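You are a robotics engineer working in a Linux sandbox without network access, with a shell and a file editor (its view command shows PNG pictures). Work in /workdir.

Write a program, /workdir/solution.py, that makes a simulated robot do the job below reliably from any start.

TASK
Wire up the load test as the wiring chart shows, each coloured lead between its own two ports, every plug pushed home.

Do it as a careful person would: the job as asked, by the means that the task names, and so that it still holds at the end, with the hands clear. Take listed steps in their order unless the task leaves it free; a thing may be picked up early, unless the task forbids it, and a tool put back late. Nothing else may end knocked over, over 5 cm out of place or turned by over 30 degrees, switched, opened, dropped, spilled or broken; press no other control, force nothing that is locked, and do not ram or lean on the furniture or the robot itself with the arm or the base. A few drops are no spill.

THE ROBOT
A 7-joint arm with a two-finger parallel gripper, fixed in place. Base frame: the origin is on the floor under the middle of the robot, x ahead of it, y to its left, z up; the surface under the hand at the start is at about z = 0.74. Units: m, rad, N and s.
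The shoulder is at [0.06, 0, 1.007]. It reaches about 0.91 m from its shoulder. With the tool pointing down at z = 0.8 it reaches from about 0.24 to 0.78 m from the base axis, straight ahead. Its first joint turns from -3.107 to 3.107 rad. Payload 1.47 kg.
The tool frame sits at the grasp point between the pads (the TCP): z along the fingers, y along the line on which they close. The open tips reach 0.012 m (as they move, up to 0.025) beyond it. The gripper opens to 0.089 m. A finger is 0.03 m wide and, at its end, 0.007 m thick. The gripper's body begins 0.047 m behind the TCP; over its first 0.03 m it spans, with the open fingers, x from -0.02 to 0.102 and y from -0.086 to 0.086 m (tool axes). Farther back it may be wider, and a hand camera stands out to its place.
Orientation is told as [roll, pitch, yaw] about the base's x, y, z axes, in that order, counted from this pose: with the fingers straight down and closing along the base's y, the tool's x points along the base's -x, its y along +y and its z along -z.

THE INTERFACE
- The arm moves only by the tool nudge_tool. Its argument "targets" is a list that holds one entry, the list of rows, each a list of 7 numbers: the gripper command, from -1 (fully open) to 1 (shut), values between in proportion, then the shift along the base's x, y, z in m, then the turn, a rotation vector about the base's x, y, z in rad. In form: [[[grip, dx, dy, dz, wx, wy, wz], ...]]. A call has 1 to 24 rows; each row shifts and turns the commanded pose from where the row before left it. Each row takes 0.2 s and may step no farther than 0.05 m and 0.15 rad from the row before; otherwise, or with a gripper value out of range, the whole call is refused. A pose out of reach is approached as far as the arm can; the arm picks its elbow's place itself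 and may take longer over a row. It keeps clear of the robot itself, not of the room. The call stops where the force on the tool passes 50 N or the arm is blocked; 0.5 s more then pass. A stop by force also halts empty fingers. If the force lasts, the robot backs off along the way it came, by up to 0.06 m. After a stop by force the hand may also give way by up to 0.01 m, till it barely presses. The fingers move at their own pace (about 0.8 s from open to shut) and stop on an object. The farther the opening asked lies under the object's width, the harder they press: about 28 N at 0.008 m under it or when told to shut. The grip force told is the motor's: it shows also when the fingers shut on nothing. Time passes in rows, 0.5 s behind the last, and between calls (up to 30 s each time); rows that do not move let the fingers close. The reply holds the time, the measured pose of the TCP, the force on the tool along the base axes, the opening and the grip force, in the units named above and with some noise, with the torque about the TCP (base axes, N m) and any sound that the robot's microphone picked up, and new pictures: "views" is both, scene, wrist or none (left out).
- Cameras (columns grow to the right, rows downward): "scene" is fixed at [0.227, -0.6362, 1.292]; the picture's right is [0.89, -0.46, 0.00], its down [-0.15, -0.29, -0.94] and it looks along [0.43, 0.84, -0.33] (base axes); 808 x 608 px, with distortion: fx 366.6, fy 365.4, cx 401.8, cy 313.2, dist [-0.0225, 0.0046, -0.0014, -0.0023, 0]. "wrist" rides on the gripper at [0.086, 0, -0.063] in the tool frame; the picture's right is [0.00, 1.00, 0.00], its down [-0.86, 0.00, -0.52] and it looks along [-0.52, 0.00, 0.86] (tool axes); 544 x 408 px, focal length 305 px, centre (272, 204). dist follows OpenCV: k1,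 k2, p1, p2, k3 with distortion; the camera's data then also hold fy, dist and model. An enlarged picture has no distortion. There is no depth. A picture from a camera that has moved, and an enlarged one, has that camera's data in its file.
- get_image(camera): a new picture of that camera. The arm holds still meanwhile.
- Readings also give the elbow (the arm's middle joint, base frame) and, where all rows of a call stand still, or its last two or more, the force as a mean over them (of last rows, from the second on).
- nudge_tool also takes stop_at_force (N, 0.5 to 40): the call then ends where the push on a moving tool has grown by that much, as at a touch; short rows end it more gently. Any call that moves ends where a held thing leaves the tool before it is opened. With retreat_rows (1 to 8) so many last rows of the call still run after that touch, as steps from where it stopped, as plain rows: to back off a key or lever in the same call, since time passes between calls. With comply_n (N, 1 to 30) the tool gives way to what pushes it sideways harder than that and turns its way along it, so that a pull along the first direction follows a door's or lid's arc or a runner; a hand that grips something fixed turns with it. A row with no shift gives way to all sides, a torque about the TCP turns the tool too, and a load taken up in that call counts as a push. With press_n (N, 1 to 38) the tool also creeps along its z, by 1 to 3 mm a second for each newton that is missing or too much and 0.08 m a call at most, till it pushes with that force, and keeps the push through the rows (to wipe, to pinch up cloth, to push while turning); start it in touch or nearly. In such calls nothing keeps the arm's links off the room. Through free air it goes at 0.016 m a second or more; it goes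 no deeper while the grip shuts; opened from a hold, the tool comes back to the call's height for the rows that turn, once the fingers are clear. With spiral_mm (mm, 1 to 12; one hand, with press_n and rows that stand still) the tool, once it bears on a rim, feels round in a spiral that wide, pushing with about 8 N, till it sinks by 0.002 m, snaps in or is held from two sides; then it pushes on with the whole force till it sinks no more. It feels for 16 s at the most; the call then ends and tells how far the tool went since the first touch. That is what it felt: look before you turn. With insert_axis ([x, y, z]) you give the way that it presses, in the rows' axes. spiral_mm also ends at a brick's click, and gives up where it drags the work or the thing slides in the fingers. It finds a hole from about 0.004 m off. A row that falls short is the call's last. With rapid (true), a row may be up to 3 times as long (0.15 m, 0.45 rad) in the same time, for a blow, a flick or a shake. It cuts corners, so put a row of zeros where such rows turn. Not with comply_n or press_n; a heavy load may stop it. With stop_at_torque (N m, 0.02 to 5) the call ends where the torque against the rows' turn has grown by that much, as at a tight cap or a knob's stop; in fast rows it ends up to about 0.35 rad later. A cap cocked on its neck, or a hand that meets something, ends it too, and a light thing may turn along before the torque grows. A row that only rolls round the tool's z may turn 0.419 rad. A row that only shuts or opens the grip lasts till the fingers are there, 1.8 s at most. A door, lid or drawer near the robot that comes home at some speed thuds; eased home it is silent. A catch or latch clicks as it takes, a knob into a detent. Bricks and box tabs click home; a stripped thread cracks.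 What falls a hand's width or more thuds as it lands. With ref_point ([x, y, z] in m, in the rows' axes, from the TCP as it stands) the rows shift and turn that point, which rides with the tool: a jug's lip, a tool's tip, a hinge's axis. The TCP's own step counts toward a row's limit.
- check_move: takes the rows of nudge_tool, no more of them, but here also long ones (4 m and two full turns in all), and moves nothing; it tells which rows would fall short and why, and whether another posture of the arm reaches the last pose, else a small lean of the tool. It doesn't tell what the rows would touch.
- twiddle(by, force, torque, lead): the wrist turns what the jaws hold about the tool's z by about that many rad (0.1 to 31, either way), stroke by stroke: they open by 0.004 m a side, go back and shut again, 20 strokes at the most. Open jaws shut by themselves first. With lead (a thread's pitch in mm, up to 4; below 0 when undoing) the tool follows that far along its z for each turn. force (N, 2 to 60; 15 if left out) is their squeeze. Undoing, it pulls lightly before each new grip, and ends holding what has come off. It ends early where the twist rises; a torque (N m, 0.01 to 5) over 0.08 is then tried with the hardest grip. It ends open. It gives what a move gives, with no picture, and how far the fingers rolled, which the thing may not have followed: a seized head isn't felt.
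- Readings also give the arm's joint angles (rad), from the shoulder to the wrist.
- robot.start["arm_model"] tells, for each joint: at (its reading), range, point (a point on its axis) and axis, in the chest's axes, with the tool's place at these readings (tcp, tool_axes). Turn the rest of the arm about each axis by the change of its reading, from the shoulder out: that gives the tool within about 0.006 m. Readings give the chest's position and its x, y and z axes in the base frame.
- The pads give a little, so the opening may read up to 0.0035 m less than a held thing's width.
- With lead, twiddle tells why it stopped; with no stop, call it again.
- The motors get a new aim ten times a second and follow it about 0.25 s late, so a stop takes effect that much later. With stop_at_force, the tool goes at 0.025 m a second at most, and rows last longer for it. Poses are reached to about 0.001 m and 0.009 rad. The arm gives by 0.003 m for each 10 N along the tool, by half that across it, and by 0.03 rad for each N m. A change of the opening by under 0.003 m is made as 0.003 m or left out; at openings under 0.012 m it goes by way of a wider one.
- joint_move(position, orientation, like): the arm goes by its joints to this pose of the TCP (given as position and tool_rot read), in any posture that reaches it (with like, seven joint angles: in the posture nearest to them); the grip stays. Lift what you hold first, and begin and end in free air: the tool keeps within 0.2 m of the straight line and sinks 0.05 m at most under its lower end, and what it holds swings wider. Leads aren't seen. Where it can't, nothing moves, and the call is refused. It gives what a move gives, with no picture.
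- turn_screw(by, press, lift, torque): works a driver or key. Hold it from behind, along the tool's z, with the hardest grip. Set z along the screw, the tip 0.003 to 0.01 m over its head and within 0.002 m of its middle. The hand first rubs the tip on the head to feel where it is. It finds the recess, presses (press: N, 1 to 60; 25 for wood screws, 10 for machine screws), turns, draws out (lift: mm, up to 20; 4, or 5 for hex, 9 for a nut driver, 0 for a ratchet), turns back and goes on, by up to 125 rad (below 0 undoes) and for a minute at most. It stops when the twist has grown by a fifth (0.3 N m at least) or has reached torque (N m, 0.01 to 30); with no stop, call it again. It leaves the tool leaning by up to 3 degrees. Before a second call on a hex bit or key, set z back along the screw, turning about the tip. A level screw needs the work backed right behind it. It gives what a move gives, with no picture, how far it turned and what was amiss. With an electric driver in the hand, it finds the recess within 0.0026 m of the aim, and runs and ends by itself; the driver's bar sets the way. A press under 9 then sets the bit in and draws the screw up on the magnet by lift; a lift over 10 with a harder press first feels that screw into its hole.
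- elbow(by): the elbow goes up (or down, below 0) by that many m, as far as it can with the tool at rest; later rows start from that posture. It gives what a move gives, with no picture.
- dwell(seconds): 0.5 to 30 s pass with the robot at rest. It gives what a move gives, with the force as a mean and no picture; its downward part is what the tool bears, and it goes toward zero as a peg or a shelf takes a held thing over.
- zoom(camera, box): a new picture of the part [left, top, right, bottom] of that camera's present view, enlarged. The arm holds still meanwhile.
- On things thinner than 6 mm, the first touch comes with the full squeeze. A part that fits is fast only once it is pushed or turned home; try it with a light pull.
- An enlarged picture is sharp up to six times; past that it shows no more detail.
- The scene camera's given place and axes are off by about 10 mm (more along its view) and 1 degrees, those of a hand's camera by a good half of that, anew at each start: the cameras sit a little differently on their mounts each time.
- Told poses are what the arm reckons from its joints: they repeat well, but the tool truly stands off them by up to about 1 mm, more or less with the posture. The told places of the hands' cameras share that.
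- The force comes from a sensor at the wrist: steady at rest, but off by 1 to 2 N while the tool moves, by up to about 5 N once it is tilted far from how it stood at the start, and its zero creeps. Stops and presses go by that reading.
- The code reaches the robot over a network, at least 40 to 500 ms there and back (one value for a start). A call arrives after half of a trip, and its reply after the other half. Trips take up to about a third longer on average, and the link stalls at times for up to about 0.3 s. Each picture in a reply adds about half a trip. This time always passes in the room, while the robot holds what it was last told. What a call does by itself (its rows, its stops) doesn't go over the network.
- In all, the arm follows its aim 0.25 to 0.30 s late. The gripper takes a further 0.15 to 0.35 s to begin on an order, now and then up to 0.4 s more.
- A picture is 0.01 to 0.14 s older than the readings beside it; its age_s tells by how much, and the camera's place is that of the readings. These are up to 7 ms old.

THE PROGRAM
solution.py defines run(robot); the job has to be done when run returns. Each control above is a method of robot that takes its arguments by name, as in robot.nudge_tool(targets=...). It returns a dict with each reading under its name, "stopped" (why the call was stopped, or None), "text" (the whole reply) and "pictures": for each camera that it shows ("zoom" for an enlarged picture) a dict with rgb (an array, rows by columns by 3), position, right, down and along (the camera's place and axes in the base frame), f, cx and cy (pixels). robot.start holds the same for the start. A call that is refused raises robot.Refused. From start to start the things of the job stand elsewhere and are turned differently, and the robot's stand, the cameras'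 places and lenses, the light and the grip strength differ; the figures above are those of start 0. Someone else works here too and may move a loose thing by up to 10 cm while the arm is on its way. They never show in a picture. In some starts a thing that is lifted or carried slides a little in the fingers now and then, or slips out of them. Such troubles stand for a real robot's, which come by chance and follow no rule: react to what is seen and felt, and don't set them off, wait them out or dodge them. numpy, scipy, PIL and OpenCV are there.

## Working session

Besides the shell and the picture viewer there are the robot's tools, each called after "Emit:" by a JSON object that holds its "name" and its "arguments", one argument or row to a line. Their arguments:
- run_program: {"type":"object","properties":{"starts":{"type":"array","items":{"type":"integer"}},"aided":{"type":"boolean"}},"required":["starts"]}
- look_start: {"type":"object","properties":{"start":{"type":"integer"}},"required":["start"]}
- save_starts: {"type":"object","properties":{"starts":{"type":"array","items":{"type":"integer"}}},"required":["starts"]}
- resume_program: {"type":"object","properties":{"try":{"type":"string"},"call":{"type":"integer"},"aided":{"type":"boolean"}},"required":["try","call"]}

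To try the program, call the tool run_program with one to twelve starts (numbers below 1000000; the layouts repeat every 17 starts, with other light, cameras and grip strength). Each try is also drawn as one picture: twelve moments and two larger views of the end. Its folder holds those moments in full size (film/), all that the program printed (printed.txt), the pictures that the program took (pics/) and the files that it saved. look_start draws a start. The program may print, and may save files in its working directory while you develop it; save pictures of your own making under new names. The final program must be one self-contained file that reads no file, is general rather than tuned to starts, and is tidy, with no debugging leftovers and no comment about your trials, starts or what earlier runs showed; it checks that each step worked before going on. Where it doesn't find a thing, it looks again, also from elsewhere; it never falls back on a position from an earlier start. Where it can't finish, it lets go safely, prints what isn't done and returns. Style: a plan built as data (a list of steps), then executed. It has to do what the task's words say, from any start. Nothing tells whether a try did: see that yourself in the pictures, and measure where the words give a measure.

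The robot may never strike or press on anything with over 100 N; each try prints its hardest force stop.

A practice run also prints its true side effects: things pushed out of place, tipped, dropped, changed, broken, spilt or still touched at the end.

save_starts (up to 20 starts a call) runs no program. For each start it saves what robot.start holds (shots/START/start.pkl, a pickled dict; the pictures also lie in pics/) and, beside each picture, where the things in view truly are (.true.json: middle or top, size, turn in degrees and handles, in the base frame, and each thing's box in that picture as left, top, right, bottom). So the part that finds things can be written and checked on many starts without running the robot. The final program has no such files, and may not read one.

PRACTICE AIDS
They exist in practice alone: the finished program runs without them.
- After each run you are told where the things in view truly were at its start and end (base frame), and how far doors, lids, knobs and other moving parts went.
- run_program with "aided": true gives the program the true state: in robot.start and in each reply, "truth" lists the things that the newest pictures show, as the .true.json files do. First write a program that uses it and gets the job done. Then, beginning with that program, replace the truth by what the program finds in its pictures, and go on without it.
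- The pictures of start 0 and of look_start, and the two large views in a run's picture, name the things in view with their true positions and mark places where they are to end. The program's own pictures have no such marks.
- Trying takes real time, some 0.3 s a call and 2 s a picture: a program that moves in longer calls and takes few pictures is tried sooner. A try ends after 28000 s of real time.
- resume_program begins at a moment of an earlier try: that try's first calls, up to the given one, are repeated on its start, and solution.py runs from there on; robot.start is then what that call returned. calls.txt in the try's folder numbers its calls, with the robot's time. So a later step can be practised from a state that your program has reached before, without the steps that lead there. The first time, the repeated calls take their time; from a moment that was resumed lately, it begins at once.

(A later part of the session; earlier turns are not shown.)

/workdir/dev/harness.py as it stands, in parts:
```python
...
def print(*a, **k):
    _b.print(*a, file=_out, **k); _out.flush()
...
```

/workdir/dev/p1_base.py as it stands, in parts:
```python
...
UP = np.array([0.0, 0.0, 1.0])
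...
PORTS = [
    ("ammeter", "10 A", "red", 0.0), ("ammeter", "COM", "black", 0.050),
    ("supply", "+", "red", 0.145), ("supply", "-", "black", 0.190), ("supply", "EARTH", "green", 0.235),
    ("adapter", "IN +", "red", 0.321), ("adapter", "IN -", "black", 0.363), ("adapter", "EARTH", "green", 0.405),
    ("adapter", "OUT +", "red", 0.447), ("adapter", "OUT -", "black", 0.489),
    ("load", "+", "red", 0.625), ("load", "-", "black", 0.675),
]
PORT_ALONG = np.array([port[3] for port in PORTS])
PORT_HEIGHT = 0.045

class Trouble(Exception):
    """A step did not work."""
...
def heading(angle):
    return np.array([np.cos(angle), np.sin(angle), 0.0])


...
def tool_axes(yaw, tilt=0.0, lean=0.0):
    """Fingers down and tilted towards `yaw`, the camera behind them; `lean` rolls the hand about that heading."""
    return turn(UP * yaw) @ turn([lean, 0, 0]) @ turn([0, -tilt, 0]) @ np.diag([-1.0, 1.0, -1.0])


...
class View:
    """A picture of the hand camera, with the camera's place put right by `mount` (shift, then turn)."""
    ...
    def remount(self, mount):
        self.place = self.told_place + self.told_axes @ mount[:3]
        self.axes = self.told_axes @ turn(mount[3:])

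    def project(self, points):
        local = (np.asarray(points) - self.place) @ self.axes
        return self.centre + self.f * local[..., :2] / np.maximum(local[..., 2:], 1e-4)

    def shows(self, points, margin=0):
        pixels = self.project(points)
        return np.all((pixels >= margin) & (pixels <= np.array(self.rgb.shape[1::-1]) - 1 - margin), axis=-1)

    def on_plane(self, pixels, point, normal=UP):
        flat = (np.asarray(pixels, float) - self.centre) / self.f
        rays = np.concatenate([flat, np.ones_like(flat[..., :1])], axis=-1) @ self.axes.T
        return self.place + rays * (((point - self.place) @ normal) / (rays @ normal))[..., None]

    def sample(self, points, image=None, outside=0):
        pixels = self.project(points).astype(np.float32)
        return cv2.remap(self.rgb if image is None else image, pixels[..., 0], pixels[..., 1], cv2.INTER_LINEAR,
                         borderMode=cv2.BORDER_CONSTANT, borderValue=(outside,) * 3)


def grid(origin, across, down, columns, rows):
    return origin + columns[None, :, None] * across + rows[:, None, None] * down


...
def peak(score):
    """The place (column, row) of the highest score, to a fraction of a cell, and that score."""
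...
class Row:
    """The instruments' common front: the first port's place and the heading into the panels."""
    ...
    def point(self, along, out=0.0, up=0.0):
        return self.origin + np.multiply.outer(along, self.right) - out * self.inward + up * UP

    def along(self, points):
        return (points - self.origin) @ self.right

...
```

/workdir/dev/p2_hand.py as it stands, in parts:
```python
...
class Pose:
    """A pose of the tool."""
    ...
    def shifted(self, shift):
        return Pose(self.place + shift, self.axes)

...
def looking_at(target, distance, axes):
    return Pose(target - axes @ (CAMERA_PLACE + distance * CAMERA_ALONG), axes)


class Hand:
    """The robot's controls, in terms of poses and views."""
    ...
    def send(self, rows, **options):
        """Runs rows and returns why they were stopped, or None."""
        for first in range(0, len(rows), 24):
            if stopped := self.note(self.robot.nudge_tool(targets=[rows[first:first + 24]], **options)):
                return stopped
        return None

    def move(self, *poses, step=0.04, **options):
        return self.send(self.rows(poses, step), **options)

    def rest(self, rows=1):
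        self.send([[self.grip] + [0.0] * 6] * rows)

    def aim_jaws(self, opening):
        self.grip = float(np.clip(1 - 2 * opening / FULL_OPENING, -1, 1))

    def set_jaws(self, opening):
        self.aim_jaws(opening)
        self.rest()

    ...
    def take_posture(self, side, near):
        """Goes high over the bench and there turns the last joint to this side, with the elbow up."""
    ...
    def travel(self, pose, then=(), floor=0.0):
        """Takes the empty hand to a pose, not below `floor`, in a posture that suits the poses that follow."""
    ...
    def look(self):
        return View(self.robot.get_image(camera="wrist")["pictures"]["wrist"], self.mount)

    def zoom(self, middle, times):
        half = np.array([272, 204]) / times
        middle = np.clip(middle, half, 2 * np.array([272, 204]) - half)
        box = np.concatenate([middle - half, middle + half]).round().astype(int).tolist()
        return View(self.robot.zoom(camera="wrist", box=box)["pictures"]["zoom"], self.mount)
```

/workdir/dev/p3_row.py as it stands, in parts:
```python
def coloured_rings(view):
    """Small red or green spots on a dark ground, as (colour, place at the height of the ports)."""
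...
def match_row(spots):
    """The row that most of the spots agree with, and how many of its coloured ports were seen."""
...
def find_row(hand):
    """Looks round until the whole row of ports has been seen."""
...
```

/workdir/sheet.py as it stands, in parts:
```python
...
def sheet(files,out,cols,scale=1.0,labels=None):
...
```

View /workdir/v/a.png

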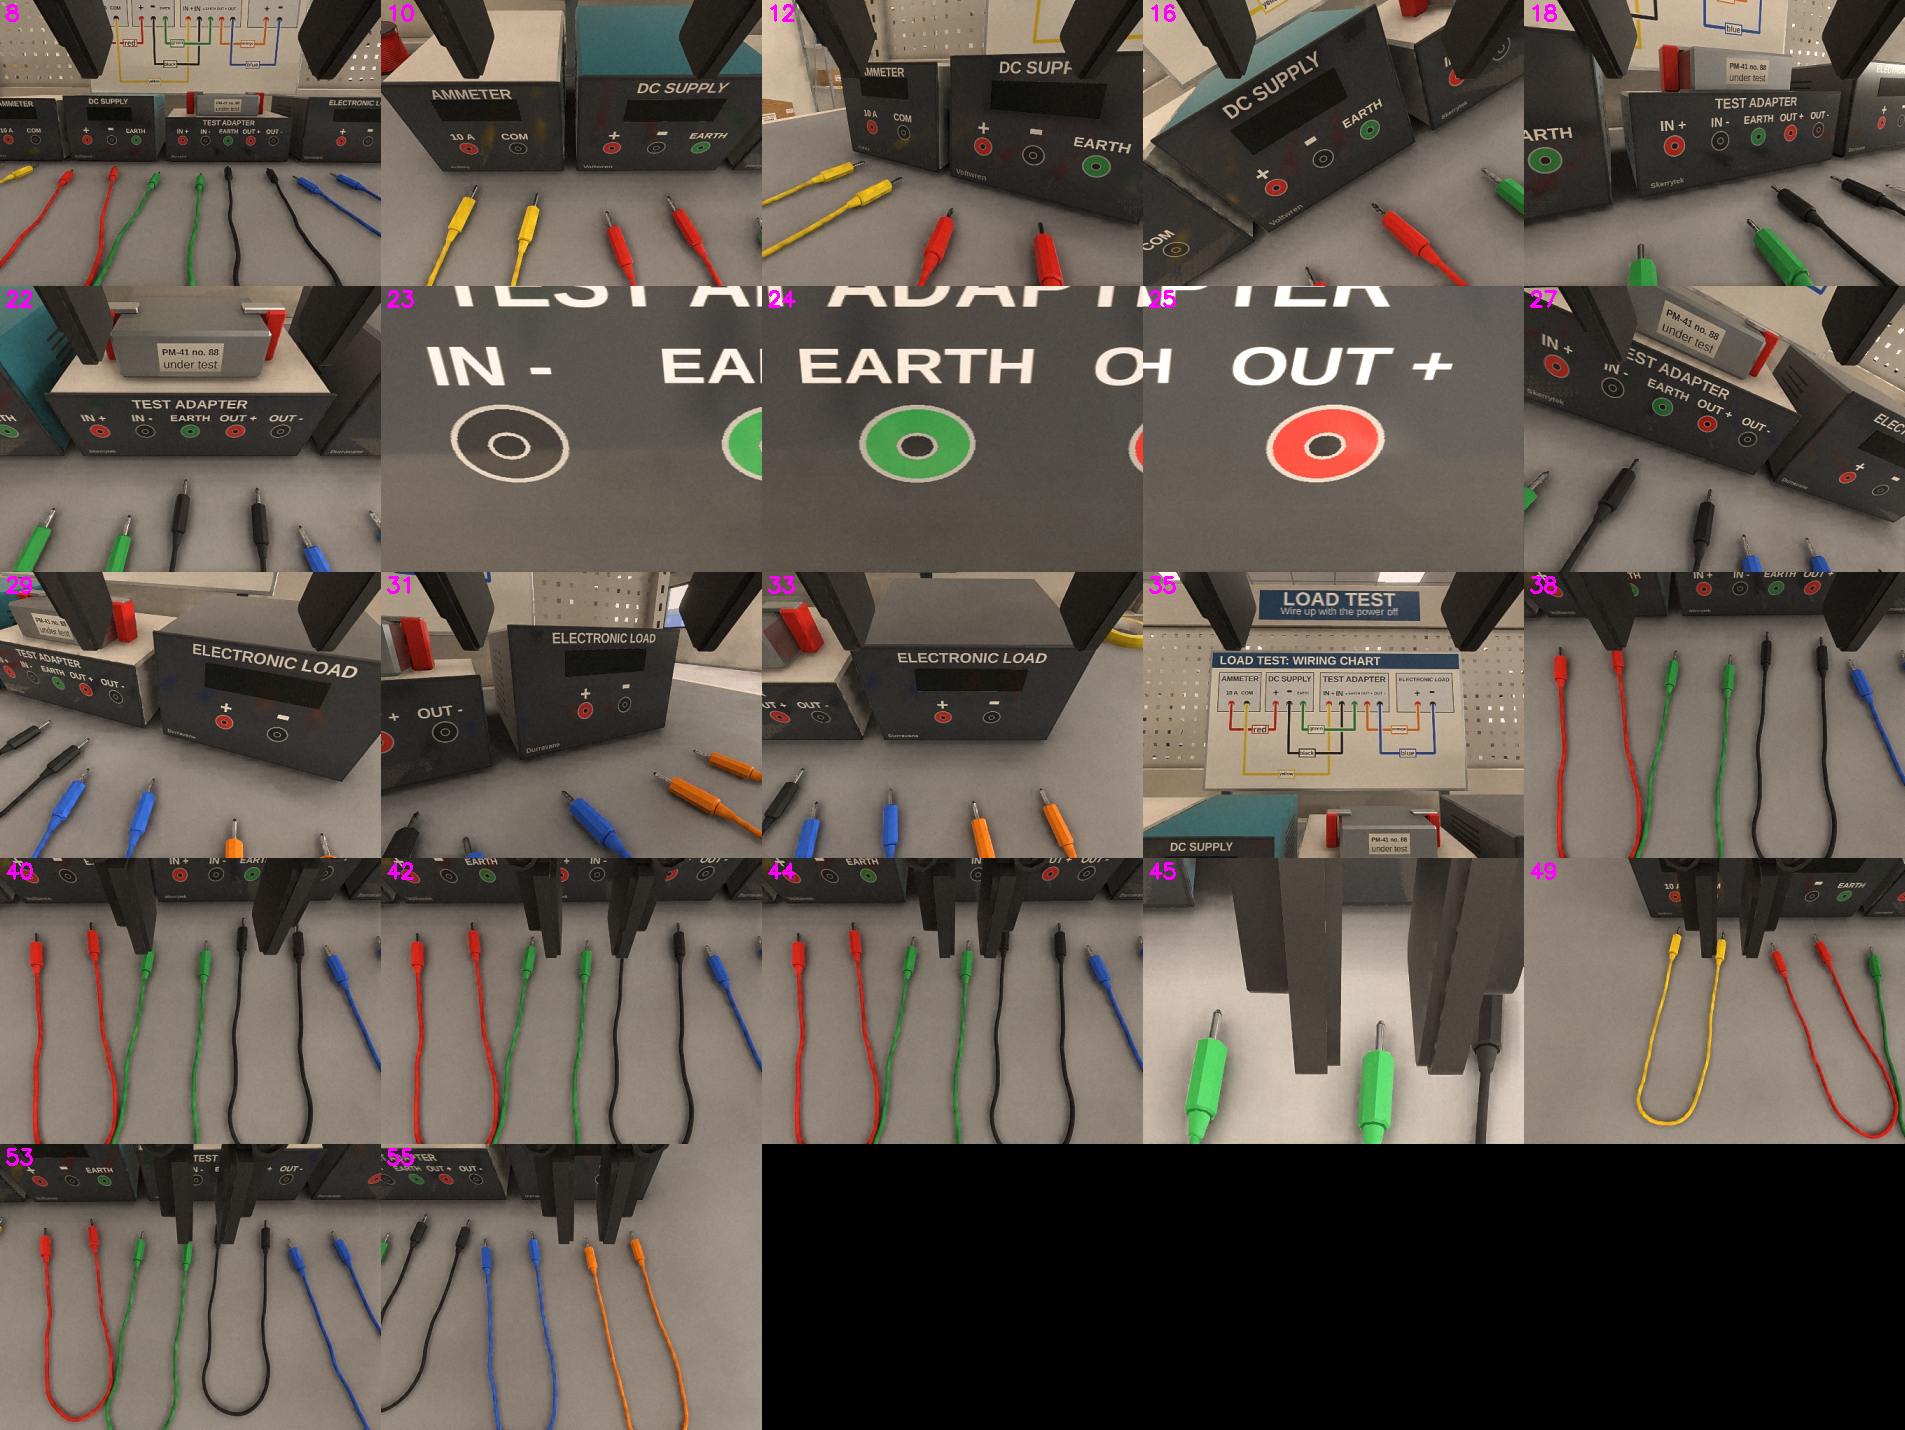

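```bash
cd /workdir; cat > dev/p4_cal.py <<'E'
RING_RADII = (0.0028, 0.0077)


def find_ring(view, row, guess, search):
    """The pixel of the middle of the port's two white rings within `search` of the guess, and the match."""
    cell = 0.00025
    steps = np.arange(-int((search + 0.01) / cell), int((search + 0.01) / cell) + 1) * cell
    patch = view.sample(grid(guess, row.right, -UP, steps, steps)).min(axis=-1)
    inner = np.arange(-40, 41) * cell
    radius = np.hypot(inner[:, None], inner)
    width = np.hypot(0.0004, 1.0 * np.linalg.norm(guess - view.place) / view.f)
    rings = sum(np.exp(-0.5 * ((radius - ring) / width) ** 2) for ring in RING_RADII).astype(np.float32)
    (column, line), match = peak(cv2.matchTemplate(patch, rings, cv2.TM_CCOEFF_NORMED))
    found = guess + (steps[40] + column * cell) * row.right - (steps[40] + line * cell) * UP
    return view.project(found), match


E
cat > dev/t3.py <<'E'
import pickle
exec(''.join(open(f'dev/{p}.py').read() for p in 'p1_base p2_hand p3_row p4_cal'.split()))
np.set_printoptions(linewidth=200,suppress=True)
PORT_ALONG[10:]-=.007
out={}
for i in (0,9,14):
    log=pickle.load(open(f'runs/006_start{i}/log.pkl','rb'))
    V=[View(r['pictures']['wrist'],np.zeros(6)) for t,k,r in log if t=='get_image']
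    sp=[]
    for n,v in enumerate(V):
        sp+=coloured_rings(v); row,c=match_row(sp)
        if c==7: break
    V=V[n+1:n+11]
    P=row.point(PORT_ALONG); m=np.zeros(6); 
    for search in (.018,.004,.002):
        obs=[]
        for a,v in enumerate(V):
            v.remount(m)
            for k in range(12):
                if v.shows(P[k],12) and np.linalg.norm(P[k]-v.place)<.5:
                    px,s=find_ring(v,row,P[k],search)
                    if s>.55: obs.append((a,k,px,s))
        def res(x):
            for v in V: v.remount(x[:6]); v.f=305*(1+x[6])
            Q=x[7:].reshape(12,3)
            return np.concatenate([(V[a].project(Q[k])-px)*np.linalg.norm(Q[k]-V[a].place)/305*1000 for a,k,px,s in obs]+[[x[6]*1e5]])
        s=least_squares(res,np.r_[m,0,P.ravel()],loss='soft_l1',f_scale=.5,x_scale=.001); m=s.x[:6]; P=s.x[7:].reshape(12,3)
        print(i,len(obs),np.mean([o[3] for o in obs]).round(2),'rms',np.sqrt(np.mean(s.fun**2)).round(2),np.abs(s.fun).max().round(2),(m[:3]*1000).round(2),np.degrees(m[3:]).round(2),s.x[6].round(4))
    d=np.linalg.svd(P-P.mean(0))[2][0]; d*=np.sign(d@row.right); r2=Row(P[0],np.arctan2(d[1],d[0])+np.pi/2)
    print(np.degrees(r2.yaw)); print((r2.along(P)*1000).round(1)); print((r2.out(P)*1000).round(1)); print((P[:,2]*1000).round(1))
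    print('per view',[np.mean([s.fun[2*j:2*j+2] for j,o in enumerate(obs) if o[0]==a],0).round(1).tolist() for a in range(len(V))])
    out[i]=(m,P,r2.yaw)
    if i==0:
        z=[View(r['pictures']['zoom'],m) for t,k,r in log if t=='zoom']
        for k,v in zip((6,7,8),z):
            px,sc=find_ring(v,r2,P[k],.003); c=v.on_plane(px,P[k],r2.inward); print(sc,(c-P[k]).round(5))
            st=np.arange(-200,201)*.00005; pa=v.sample(grid(c,r2.right,-UP,st,st)).min(-1); R=np.hypot(st[:,None],st)
            if k==8: print([(round(a*1000,1),int(pa[np.abs(R-a)<.0001].mean())) for a in np.arange(.0016,.009,.0002)])
pickle.dump(out,open('dev/cal006.pkl','wb'))
E
python3 dev/t3.py
```

```text
0 0 nan rms 0.0 0.0 [0. 0. 0.] [0. 0. 0.] 0.0
0 0 nan rms 0.0 0.0 [0. 0. 0.] [0. 0. 0.] 0.0
0 0 nan rms 0.0 0.0 [0. 0. 0.] [0. 0. 0.] 0.0
44.42109395325752
[  0.  50. 145. 190. 235. 321. 363. 405. 447. 489. 618. 668.]
[ 0. -0. -0. -0. -0. -0. -0. -0. -0. -0. -0. -0.]
[785. 785. 785. 785. 785. 785. 785. 785. 785. 785. 785. 785.]
per view [nan, nan, nan, nan, nan, nan, nan, nan, nan, nan]
0.049275681376457214 [-0.0009   0.00092 -0.0011 ]
0.07248405367136002 [-0.00159  0.00162 -0.00173]
0.08847609907388687 [ 0.00088 -0.0009  -0.003  ]
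[(np.float64(1.6), 99), (np.float64(1.8), 99), (np.float64(2.0), 97), (np.float64(2.2), 93), (np.float64(2.4), 91), (np.float64(2.6), 89), (np.float64(2.8), 90), (np.float64(3.0), 90), (np.float64(3.2), 89), (np.float64(3.4), 88), (np.float64(3.6), 87), (np.float64(3.8), 86), (np.float64(4.0), 87), (np.float64(4.2), 87), (np.float64(4.4), 87), (np.float64(4.6), 87), (np.float64(4.8), 89), (np.float64(5.0), 91), (np.float64(5.2), 94), (np.float64(5.4), 96), (np.float64(5.6), 93), (np.float64(5.8), 87), (np.float64(6.0), 79), (np.float64(6.2), 73), (np.float64(6.4), 72), (np.float64(6.6), 72), (np.float64(6.8), 80), (np.float64(7.0), 92), (np.float64(7.2), 101), (np.float64(7.4), 107), (np.float64(7.6), 113), (np.float64(7.8), 116), (np.float64(8.0), 112), (np.float64(8.2), 106), (np.float64(8.4), 104), (np.float64(8.6), 103), (np.float64(8.8), 102)]
9 9 0.6 rms 0.03 0.07 [-0.44  3.02 -0.34] [0.21 0.17 0.29] 0.0
9 13 0.63 rms 0.14 0.32 [ 0.23  4.11 -0.42] [0.21 0.11 0.27] -0.0
9 13 0.63 rms 0.14 0.33 [ 0.23  4.11 -0.42] [0.21 0.11 0.27] -0.0
57.26979785209146
[     0.  -14617.5 -29069.3  22372.     229.4   1406.8    356.3    395.5    438.6    479.7    606.     655. ]
[     0.  -23870.9 -18212.5  -6702.7     49.7  -8573.5     75.5     85.7     92.5    101.     127.2    137.3]
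[  787.2 23948.7  2490.4 39248.5   787.1  9171.    785.    787.2   785.    785.    785.    785. ]
per view [[-0.0, -0.0], [0.1, -0.1], [-0.1, 0.0], [0.1, 0.1], [-0.3, -0.1], [0.2, 0.2], [0.2, -0.1], [-0.0, 0.0], nan, nan]
14 19 0.64 rms 0.11 0.38 [5.66 1.82 3.93] [ 0.19  0.74 -0.42] -0.0
14 20 0.63 rms 0.15 0.34 [4.81 1.44 3.52] [ 0.06  0.82 -0.27] 0.0
14 19 0.63 rms 0.15 0.44 [4.73 1.5  3.47] [ 0.08  0.83 -0.29] 0.0
-32.905999096997114
[   0.   549.3 -919.6 -217.  -323.    15.5 -585.5 -180.4 -145.   834.4   -4.2   37.7]
[   0.   226.9 -115.3  657.7   81.2   20.5  -29.7  -11.1  -34.  -164.3 -125.4 -152.8]
[ 826.5  414.1  905.1  815.6  786.8  895.8 1521.3  786.8  786.8  480.   786.8  783.9]
per view [[-0.1, 0.1], [0.2, -0.1], nan, [-0.2, -0.1], [-0.0, -0.1], [0.2, 0.3], [-0.1, -0.1], [0.1, 0.0], [-0.1, -0.1], [-0.1, -0.2]]
numpy/_core/fromnumeric.py:3860: RuntimeWarning: Mean of empty slice.
  return _methods._mean(a, axis=axis, dtype=dtype,
numpy/_core/_methods.py:144: RuntimeWarning: invalid value encountered in scalar divide
  ret = ret.dtype.type(ret / rcount)
```

```bash
cd /workdir; cat > dev/t4.py <<'E'
import pickle
exec(''.join(open(f'dev/{p}.py').read() for p in 'p1_base p2_hand p3_row p4_cal'.split()))
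log=pickle.load(open(f'runs/006_start0/log.pkl','rb'))
v=View(log[24][2]['pictures']['zoom'],np.zeros(6))
row=Row(np.array([.364,.582,.785]),np.radians(44.8))
g=(v.rgb[...,1]-v.rgb[...,0]>40).astype(np.uint8); n,l,st,mid=cv2.connectedComponentsWithStats(g); k=1+st[1:,4].argmax()
c=v.on_plane(mid[k],row.origin,row.inward)
st=np.arange(-220,221)*.00005; pa=v.sample(grid(c,row.right,-UP,st,st)).min(-1); R=np.hypot(st[:,None],st)
print([(float(round(a*1000,1)),int(pa[np.abs(R-a)<.0001].mean())) for a in np.arange(.0016,.0105,.0002)])
E
python3 dev/t4.py
```

```text
[(1.6, 43), (1.8, 45), (2.0, 57), (2.2, 74), (2.4, 88), (2.6, 96), (2.8, 94), (3.0, 91), (3.2, 92), (3.4, 102), (3.6, 110), (3.8, 104), (4.0, 94), (4.2, 82), (4.4, 74), (4.6, 73), (4.8, 72), (5.0, 72), (5.2, 72), (5.4, 72), (5.6, 72), (5.8, 72), (6.0, 72), (6.2, 72), (6.4, 72), (6.6, 72), (6.8, 72), (7.0, 72), (7.2, 72), (7.4, 72), (7.6, 72), (7.8, 71), (8.0, 71), (8.2, 71), (8.4, 74), (8.6, 85), (8.8, 102), (9.0, 115), (9.2, 132), (9.4, 152), (9.6, 153), (9.8, 132), (10.0, 117), (10.2, 104), (10.4, 84)]
```

```bash
cd /workdir; sed -i 's/RING_RADII = .*/RING_RADII = (0.003, 0.0093)/; s/search + 0.01)/search + 0.012)/g; s/np.arange(-40, 41)/np.arange(-48, 49)/; s/steps\[40\]/steps[48]/g' dev/p4_cal.py; sed -i 's/print(\[(round(a\*1000,1)/print([(float(round(a*1000,1))/; s/np.arange(.0016,.009,.0002)/np.r_[.0022:.004:.0002,.0084:.0104:.0002]/; s/-200,201/-220,221/' dev/t3.py; python3 dev/t3.py
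```

```text
0 45 0.74 rms 6.44 39.21 [ 6.34 -2.62 10.39] [ 0.5   0.26 -0.2 ] -0.0
0 19 0.6 rms 0.12 0.28 [ 6.25 -2.4  10.9 ] [ 0.56  0.24 -0.22] -0.0
0 15 0.61 rms 0.1 0.33 [ 6.47 -2.19 10.87] [ 0.59  0.21 -0.23] 0.0
44.26395827098746
[  0.   55.3 162.4 206.  253.  330.7 376.9 422.7 462.5 503.  628.7 678.5]
[  0.  -20.4   2.9   6.1   1.9  -8.2  -2.2  -3.4  -1.9  -3.6  -4.9  -5.4]
[800.7 761.8 783.2 789.5 791.6 780.4 787.8 785.9 789.2 788.  788.  788.2]
per view [[-0.0, 0.0], [0.0, -0.0], nan, nan, [0.0, -0.3], [0.1, 0.1], [-0.1, 0.1], [0.0, -0.1], [-0.1, 0.2], [0.0, -0.0]]
0.44430285692214966 [-0.00007  0.00007 -0.00073]
0.36638757586479187 [-0.00208  0.00213  0.00076]
0.3863621950149536 [-0.00112  0.00115 -0.00053]
[(2.2, 114), (2.4, 130), (2.6, 141), (2.8, 146), (3.0, 147), (3.2, 131), (3.4, 112), (3.6, 87), (3.8, 75), (8.4, 137), (8.6, 147), (8.8, 152), (9.0, 145), (9.2, 135), (9.4, 125), (9.6, 103), (9.8, 89), (10.0, 89), (10.2, 89)]
9 59 0.71 rms 0.15 0.49 [ 0.33  4.34 -0.64] [0.2  0.08 0.26] -0.0
9 59 0.66 rms 0.15 0.47 [ 0.31  4.35 -0.64] [0.2  0.09 0.27] -0.0
9 59 0.65 rms 0.15 0.47 [ 0.31  4.35 -0.64] [0.2  0.09 0.27] -0.0
45.07176009496829
[  0.   50.1 145.  190.  234.9 320.8 362.9 404.9 446.9 488.9 614.9 664.9]
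[0.  0.3 0.2 0.2 0.3 0.2 0.3 0.4 0.2 0.2 0.1 0.1]
[787.4 787.5 787.4 787.4 787.5 787.4 787.5 787.5 787.4 787.4 787.3 787.4]
per view [[0.1, -0.0], [0.1, -0.2], [-0.1, 0.1], [0.1, 0.1], [-0.3, -0.1], [0.1, 0.2], [0.0, -0.1], [-0.2, 0.1], [0.0, 0.0], [0.2, -0.2]]
14 52 0.69 rms 0.15 0.52 [4.8  1.27 3.55] [ 0.03  0.82 -0.31] -0.0
14 57 0.65 rms 0.16 0.52 [4.83 1.35 3.57] [ 0.04  0.82 -0.32] -0.0
14 57 0.65 rms 0.16 0.52 [4.84 1.35 3.57] [ 0.04  0.82 -0.32] -0.0
0.020586569064042465
[  0.   50.  144.9 189.9 235.  320.8 362.9 404.9 446.8 488.8 614.8 664.9]
[ 0.  -0.2 -0.2 -0.  -0.1  0.1  0.1  0.2 -0.  -0.  -0.2 -0.2]
[787.  786.9 786.9 787.  786.8 786.8 786.8 786.8 786.8 786.8 786.8 786.9]
per view [[-0.0, 0.1], [0.0, -0.0], [0.1, -0.1], [-0.1, 0.0], [-0.1, -0.1], [0.2, 0.4], [-0.1, -0.1], [0.1, 0.1], [0.0, -0.1], [-0.1, -0.2]]
numpy/_core/fromnumeric.py:3860: RuntimeWarning: Mean of empty slice.
  return _methods._mean(a, axis=axis, dtype=dtype,
numpy/_core/_methods.py:144: RuntimeWarning: invalid value encountered in scalar divide
  ret = ret.dtype.type(ret / rcount)
```

```bash
cd /workdir; sed -i 's/"red", 0.625), ("load", "-", "black", 0.675)/"red", 0.615), ("load", "-", "black", 0.665)/; s/PORT_HEIGHT = 0.045/PORT_HEIGHT = 0.047/' dev/p1_base.py
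python3 - <<'E'
s=open('/workdir/dev/p4_cal.py').read().replace('(0.003, 0.0093)','(0.0028, 0.009)')
s+='''def fit_row(views, sightings, row, mount):
    """The row and the camera's mount that explain the sightings (view, port, pixel), and each one's miss in mm."""
    def misses(x):
        ports = Row(x[6:9], x[9]).point(PORT_ALONG)
        for view in views:
            view.remount(x[:6])
        return np.array([(view.project(ports[port]) - pixel) * np.linalg.norm(ports[port] - view.place) / view.f
                         for view, port, pixel in sightings]) * 1000

    def residuals(x):
        return np.concatenate([misses(x).ravel(), x[:3] / 0.03, x[3:6] / 0.05])

    x = least_squares(residuals, np.r_[mount, row.origin, row.yaw], loss="soft_l1", f_scale=0.4, x_scale=0.001).x
    return Row(x[6:9], x[9]), x[:6], np.linalg.norm(misses(x), axis=1)


def solve_row(views, row, mount):
    """Fits first to the coloured spots, then to the white rings; gives the row, the mount and the good sightings."""
    ports = row.point(PORT_ALONG)
    sightings = [(view, port, view.project(place))
                 for view in views for colour, place in coloured_rings(view) for port in range(len(PORTS))
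                 if PORTS[port][2] == colour and np.linalg.norm(place - ports[port]) < 0.05]
    for search in (0.005, 0.002, None):
        if len(sightings) < 10:
            return row, mount, 0
        row, mount, misses = fit_row(views, sightings, row, mount)
        if search is None:
            return row, mount, int((misses < 0.8).sum())
        sightings = []
        for view, (port, place) in itertools.product(views, enumerate(row.point(PORT_ALONG))):
            if view.shows(place, 12) and np.linalg.norm(place - view.place) < 0.45:
                pixel, match = find_ring(view, row, place, search)
                if match > 0.55:
                    sightings.append((view, port, pixel))


'''
open('/workdir/dev/p4_cal.py','w').write(s)
E
cat > dev/t3.py <<'E'
import pickle,glob
exec(''.join(open(f'dev/{p}.py').read() for p in 'p1_base p2_hand p3_row p4_cal'.split()))
np.set_printoptions(linewidth=200,suppress=True)
out={}
for i in (0,9,14):
    log=pickle.load(open(f'runs/006_start{i}/log.pkl','rb'))
    V=[View(r['pictures']['wrist'],np.zeros(6)) for t,k,r in log if t=='get_image']
    sp=[]
    for n,v in enumerate(V):
        sp+=coloured_rings(v); row,c=match_row(sp)
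        if c==7: break
    V=V[n+1:n+11]
    r,m,c=solve_row(V,row,np.zeros(6)); print(i,r.origin.round(4),np.degrees(r.yaw).round(2),(m[:3]*1000).round(2),np.degrees(m[3:]).round(2),c,[round(find_ring(V[5],r,r.point(a),.002)[1],2) for a in PORT_ALONG[5:10]])
    out[i]=(m,r.origin,r.yaw)
    for sub in ([1,2,3,4,6,8],[1,3,4,6,7,9]):
        r2,m2,c=solve_row([V[k] for k in sub],row,np.zeros(6)); print('   ',r2.origin.round(4),(m2[:3]*1000).round(2),np.degrees(m2[3:]).round(2),c)
pickle.dump(out,open('dev/cal006.pkl','wb'))
# plug orthophotos
ims=[]
for i in (0,9,14):
    log=pickle.load(open(f'runs/006_start{i}/log.pkl','rb')); m=out[i][0]
    z=[r for t,k,r in log if t=='zoom'][-1]; v=View(z['pictures']['zoom'],m)
    for th in z['truth']:
        if 'plug' in th['name'] and v.shows(np.array(th['centre']),10):
            a=np.radians(th['yaw']+90); c=np.array(th['centre']); c[2]=.746
            im=v.sample(grid(c,heading(a),heading(a-np.pi/2),np.arange(-400,401)*.0001,np.arange(-100,101)*.0001)).astype(np.uint8)[...,::-1].copy()
            for x in range(0,801,50): cv2.line(im,(x,0),(x,15 if x%100 else 30),(255,255,0),1)
            for y in (40,100,160): cv2.line(im,(0,y),(20,y),(255,255,0),1)
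            d=v.place-c; cv2.putText(im,f'{i} cam {d@heading(a):.3f} {d@heading(a-np.pi/2):.3f} {d[2]:.3f}',(400,195),0,.5,(255,0,255),1); ims.append(im)
import sys; sys.path.insert(0,'.'); from sheet import sheet
sheet(ims,'v/a.png',2)
E
python3 dev/t3.py
```

```text
0 [0.3497 0.5767 0.7877] 45.01 [ 6.47 -2.62 10.72] [ 0.57  0.25 -0.24] 55 [0.7, 0.76, 0.67, 0.72, 0.76]
    [0.3498 0.5765 0.7878] [ 6.11 -2.63 10.64] [ 0.56  0.29 -0.2 ] 31
    [0.3497 0.5765 0.7878] [ 6.09 -2.29 10.66] [ 0.65  0.31 -0.24] 34
9 [0.1369 0.7887 0.7873] 45.06 [ 0.4   4.32 -0.57] [0.21 0.06 0.26] 58 [0.8, 0.85, 0.8, 0.82, 0.85]
    [0.1369 0.7889 0.7873] [ 0.72  4.36 -0.41] [0.21 0.02 0.25] 34
    [0.1368 0.7888 0.7873] [ 0.6   4.01 -0.58] [0.15 0.03 0.27] 36
14 [0.6546 0.1595 0.7867] 0.01 [4.73 1.31 3.68] [ 0.05  0.8  -0.3 ] 57 [0.8, 0.85, 0.79, 0.82, 0.84]
    [0.6546 0.1595 0.7867] [4.68 1.54 3.78] [ 0.12  0.82 -0.31] 33
    [0.6545 0.1594 0.7866] [4.49 1.43 3.82] [ 0.1   0.83 -0.3 ] 35
```

View /workdir/v/a.png

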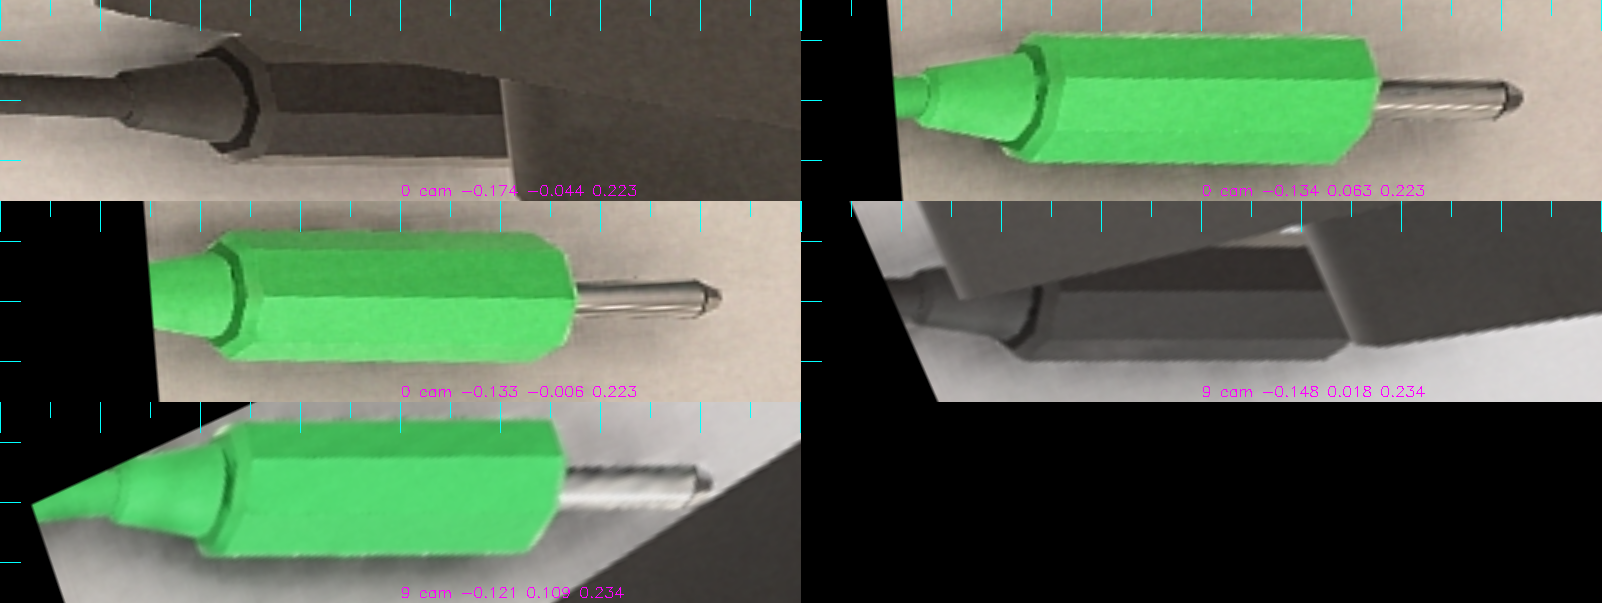

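```bash
cd /workdir; cat >> dev/p4_cal.py <<'E'
def calibrate(hand, row):
    """Views the ports from several sides to learn where the row stands and how the camera sits."""
    def stations(distance):
        left = [(0.08, -5, 12, 0), (0.12, -5, 40, -22), (0.22, -28, 18, 22)]
        right = [(0.45, 28, 18, -22), (0.55, 5, 40, 22), (0.58, 5, 12, 0)]
        for along, yaw, tilt, lean in (left + right)[::-hand.side]:
            axes = tool_axes(row.yaw + np.radians(yaw), np.radians(tilt), np.radians(lean))
            yield looking_at(row.point(along), distance, axes)

    views = []
    for distance in (0.24, 0.28):
        for pose in list(stations(distance)):
            try:
                hand.travel(pose)
                views.append(hand.look())
            except Trouble:
                continue
        found, mount, good = solve_row(views, row, hand.mount)
        if good >= 22 and len(views) >= 5:
            hand.mount = mount
            return found
    raise Trouble("the ports could not be measured")


E
cat > dev/x2.py <<'E'
r=np.radians
TIP=np.array([0,0,.025])
def run(robot):
    hand=Hand(robot)
    hand.take_posture(hand.side,np.array([.4,.15,1]))
    row=calibrate(hand,find_row(hand))
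    print('row',row.origin.tolist(),row.yaw,'mount',hand.mount.tolist())
    def trial(colour,which,port,off,tilt=8):
        hand.aim_jaws(.024)
        hand.travel(looking_at(row.point(PORT_ALONG[port],.13,-.04),.3,tool_axes(row.yaw,0)),floor=.87)
        pl=sorted([t for t in robot.get_image(camera='wrist')['truth'] if t['name']==colour+' plug'],key=lambda t:row.along(np.array(t['centre'])))[which]
        print('PLUG',pl,off)
        yaw=r(pl['yaw']+90); c=np.array(pl['centre']); front=c+.013*heading(yaw)
        ax=tool_axes(yaw,r(tilt)); tipc=front-.021*heading(yaw); tipc[2]=.74+.015*np.sin(r(tilt))
        g=Pose(tipc-ax@TIP,ax)
        ax2=tool_axes(row.yaw,r(tilt))
        hand.travel(g.shifted(UP*.02),then=[Pose(row.point(PORT_ALONG[port]),ax2)],floor=.85)
        hand.look()
        hand.move(g.shifted(-UP*.003),step=.004,stop_at_force=3)
        hand.move(hand.pose.shifted(UP*.0005))
        hand.set_jaws(0); hand.rest(2)
        held=hand.pose; v=hand.look(); hand.zoom(v.project(c),3)
        tip=front+.017*heading(yaw); tip[2]=.746
        t=held.axes.T@(tip-held.place); t[1]=0; print('tip in tool',t)
        hand.move(held.shifted(UP*.06),step=.02)
        v=hand.look(); hand.zoom(v.project(hand.pose.place+hand.pose.axes@t*.6),3)
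        P=row.point(PORT_ALONG[port]+off[0],0,off[1])
        at=lambda out: Pose(P-out*row.inward-ax2@t,ax2)
        hand.move(at(.03).shifted(UP*.02),at(.012),step=.02)
        hand.move(at(.012)); hand.rest(2)
        v=hand.look(); hand.zoom(v.project(P),4)
        def rep(s):
            e=hand.pose.place+hand.pose.axes@t-P
            print('>>',s,'tip depth %.1f right %.1f up %.1f  F in %.1f right %.1f up %.1f'%(e@row.inward*1e3,e@row.right*1e3,e[2]*1e3,hand.force@row.inward,hand.force@row.right,hand.force[2]),hand.reply['torque'],hand.opening)
        rep('pre')
        hand.move(at(.002),step=.003); rep('near')
        for i in range(18):
            hand.send([[hand.grip]+(row.inward*.0015).tolist()+[0,0,0]]+[[hand.grip]+[0]*6]*2); rep('step')
            if hand.force@row.inward<-40: break
            if i==3: hand.zoom(v.project(P),3)
        v=hand.look(); hand.zoom(v.project(P),3)
        hand.move(hand.pose.shifted(-row.inward*.002)); rep('relax')
        hand.set_jaws(.024); rep('open')
        hand.move(hand.pose.shifted(UP*.04-row.inward*.03),step=.02)
        v=hand.look(); hand.zoom(v.project(P),3)
    trial('red',0,0,(0,0))
    trial('red',1,2,(.0015,0))
    trial('green',0,4,(0,-.0015))
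    trial('green',1,7,(0,.003))
    hand.move(hand.pose.shifted(UP*.1))
E
cat dev/p1_base.py dev/p2_hand.py dev/p3_row.py dev/p4_cal.py dev/x2.py dev/harness.py > solution.py
cat > dev/t5.py <<'E'
import pickle,glob
exec(''.join(open(f'dev/{p}.py').read() for p in 'p1_base p2_hand p3_row p4_cal'.split()))
cal=pickle.load(open('dev/cal006.pkl','rb')); ims=[]
for i in (0,9,14):
    log=pickle.load(open(f'runs/006_start{i}/log.pkl','rb')); m,o,y=cal[i]; row=Row(o,y)
    V=[View(r['pictures']['wrist'],m) for t,k,r in log if t=='get_image']
    ch=max(V,key=lambda v:v.axes[2,2]); 
    others=[v for v in V if v is not ch and v.shows(row.point(.33,-.24,.2))]
    best=[]
    for out in np.arange(.2,.34,.005):
      for sl in np.arange(-.1,.3,.05):
        G=grid(row.point(.33,-out,.22),row.right,-(UP+sl*row.inward),np.arange(-.2,.2,.002),np.arange(-.08,.1,.002))
        a=ch.sample(G); s=0
        for v in others:
            b=v.sample(G); k=(b.min(-1)>0)&(b.max(-1)>70)
            if k.sum()>2000: s+=np.corrcoef((a.max(-1)-a.min(-1))[k],(b.max(-1)-b.min(-1))[k])[0,1]
        best.append((s,out,sl))
    s,out,sl=max(best); print(i,s,out,sl,len(others))
    im=ch.sample(grid(row.point(0,-out,.22),row.right,-(UP+sl*row.inward),np.arange(0,.7,.001),np.arange(-.2,.15,.001))).astype(np.uint8)[...,::-1].copy()
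    for x in range(0,700,50): cv2.line(im,(x,0),(x,10),(255,0,255)); cv2.line(im,(0,x),(10,x),(255,0,255))
    ims.append(im)
import sys; sys.path.insert(0,'.'); from sheet import sheet
sheet(ims,'v/a.png',2)
E
python3 dev/t5.py
```

```text
0 2.8933374339350437 0.22000000000000003 0.0 3
9 3.8969014541118554 0.22000000000000003 0.0 4
14 3.9085981671994077 0.22000000000000003 0.0 4
```

View /workdir/v/a.png

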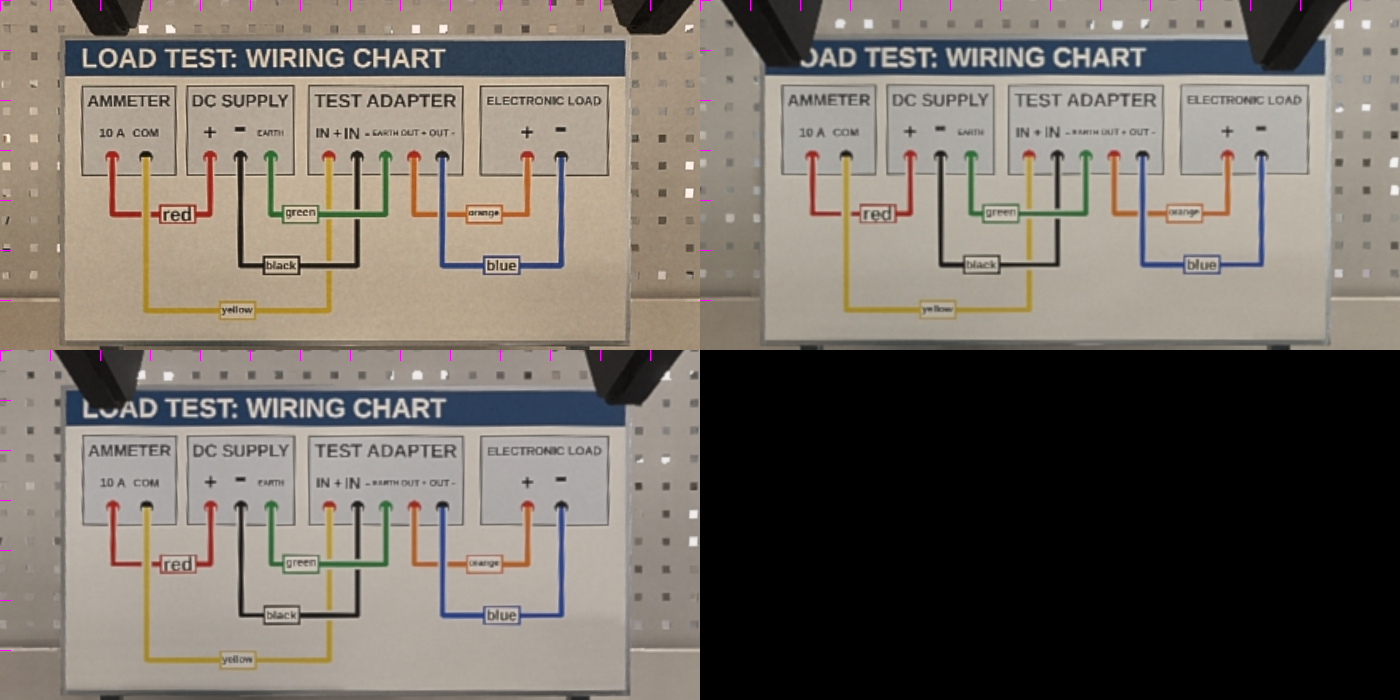

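Emit:
{"name": "run_program", "arguments": {
  "starts": [16],
  "aided": true
}}

```text
start 16: the program ran to its end; ended at 231 s after 205 calls; force stops 0; side effects: none; picture: runs/007_start16/film.png
truly, at the start (base frame, m): red lead middle [0.343, 0.3, 0.742]; red plug middle [0.484, 0.313, 0.746], turned -99.0 degrees; red plug middle [0.474, 0.246, 0.746], turned -99.0 degrees; yellow lead middle [0.324, 0.427, 0.742]; yellow plug middle [0.464, 0.451, 0.746], turned -94.0 degrees; yellow plug middle [0.46, 0.383, 0.746], turned -94.0 degrees; black lead middle [0.395, 0.032, 0.742]; black plug middle [0.537, 0.032, 0.746], turned -104.0 degrees; black plug middle [0.521, -0.034, 0.746], turned -104.0 degrees; green lead middle [0.348, 0.124, 0.742]; green plug middle [0.489, 0.146, 0.746], turned -95.0 degrees; green plug middle [0.483, 0.078, 0.746], turned -95.0 degrees; orange lead middle [0.325, -0.234, 0.742]; orange plug middle [0.453, -0.171, 0.746], turned -78.0 degrees; orange plug middle [0.468, -0.238, 0.746], turned -78.0 degrees; blue lead middle [0.399, -0.152, 0.743]
truly, at the end (base frame, m): red lead middle [0.46, 0.344, 0.763]; red plug middle [0.593, 0.41, 0.786], turned -90.0 degrees; red plug middle [0.593, 0.265, 0.786], turned -90.0 degrees; yellow lead middle [0.324, 0.427, 0.742]; yellow plug middle [0.464, 0.451, 0.746], turned -94.0 degrees; yellow plug middle [0.46, 0.383, 0.746], turned -94.0 degrees; black lead middle [0.395, 0.032, 0.742]; black plug middle [0.537, 0.032, 0.746], turned -104.0 degrees; black plug middle [0.521, -0.034, 0.746], turned -104.0 degrees; green lead middle [0.457, 0.093, 0.762]; green plug middle [0.585, 0.175, 0.785], turned -90.0 degrees; green plug middle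 [0.592, 0.005, 0.786], turned -90.0 degrees; orange lead middle [0.325, -0.234, 0.742]; orange plug middle [0.453, -0.171, 0.746], turned -78.0 degrees; orange plug middle [0.468, -0.238, 0.746], turned -78.0 degrees; blue lead middle [0.399, -0.152, 0.743]
```

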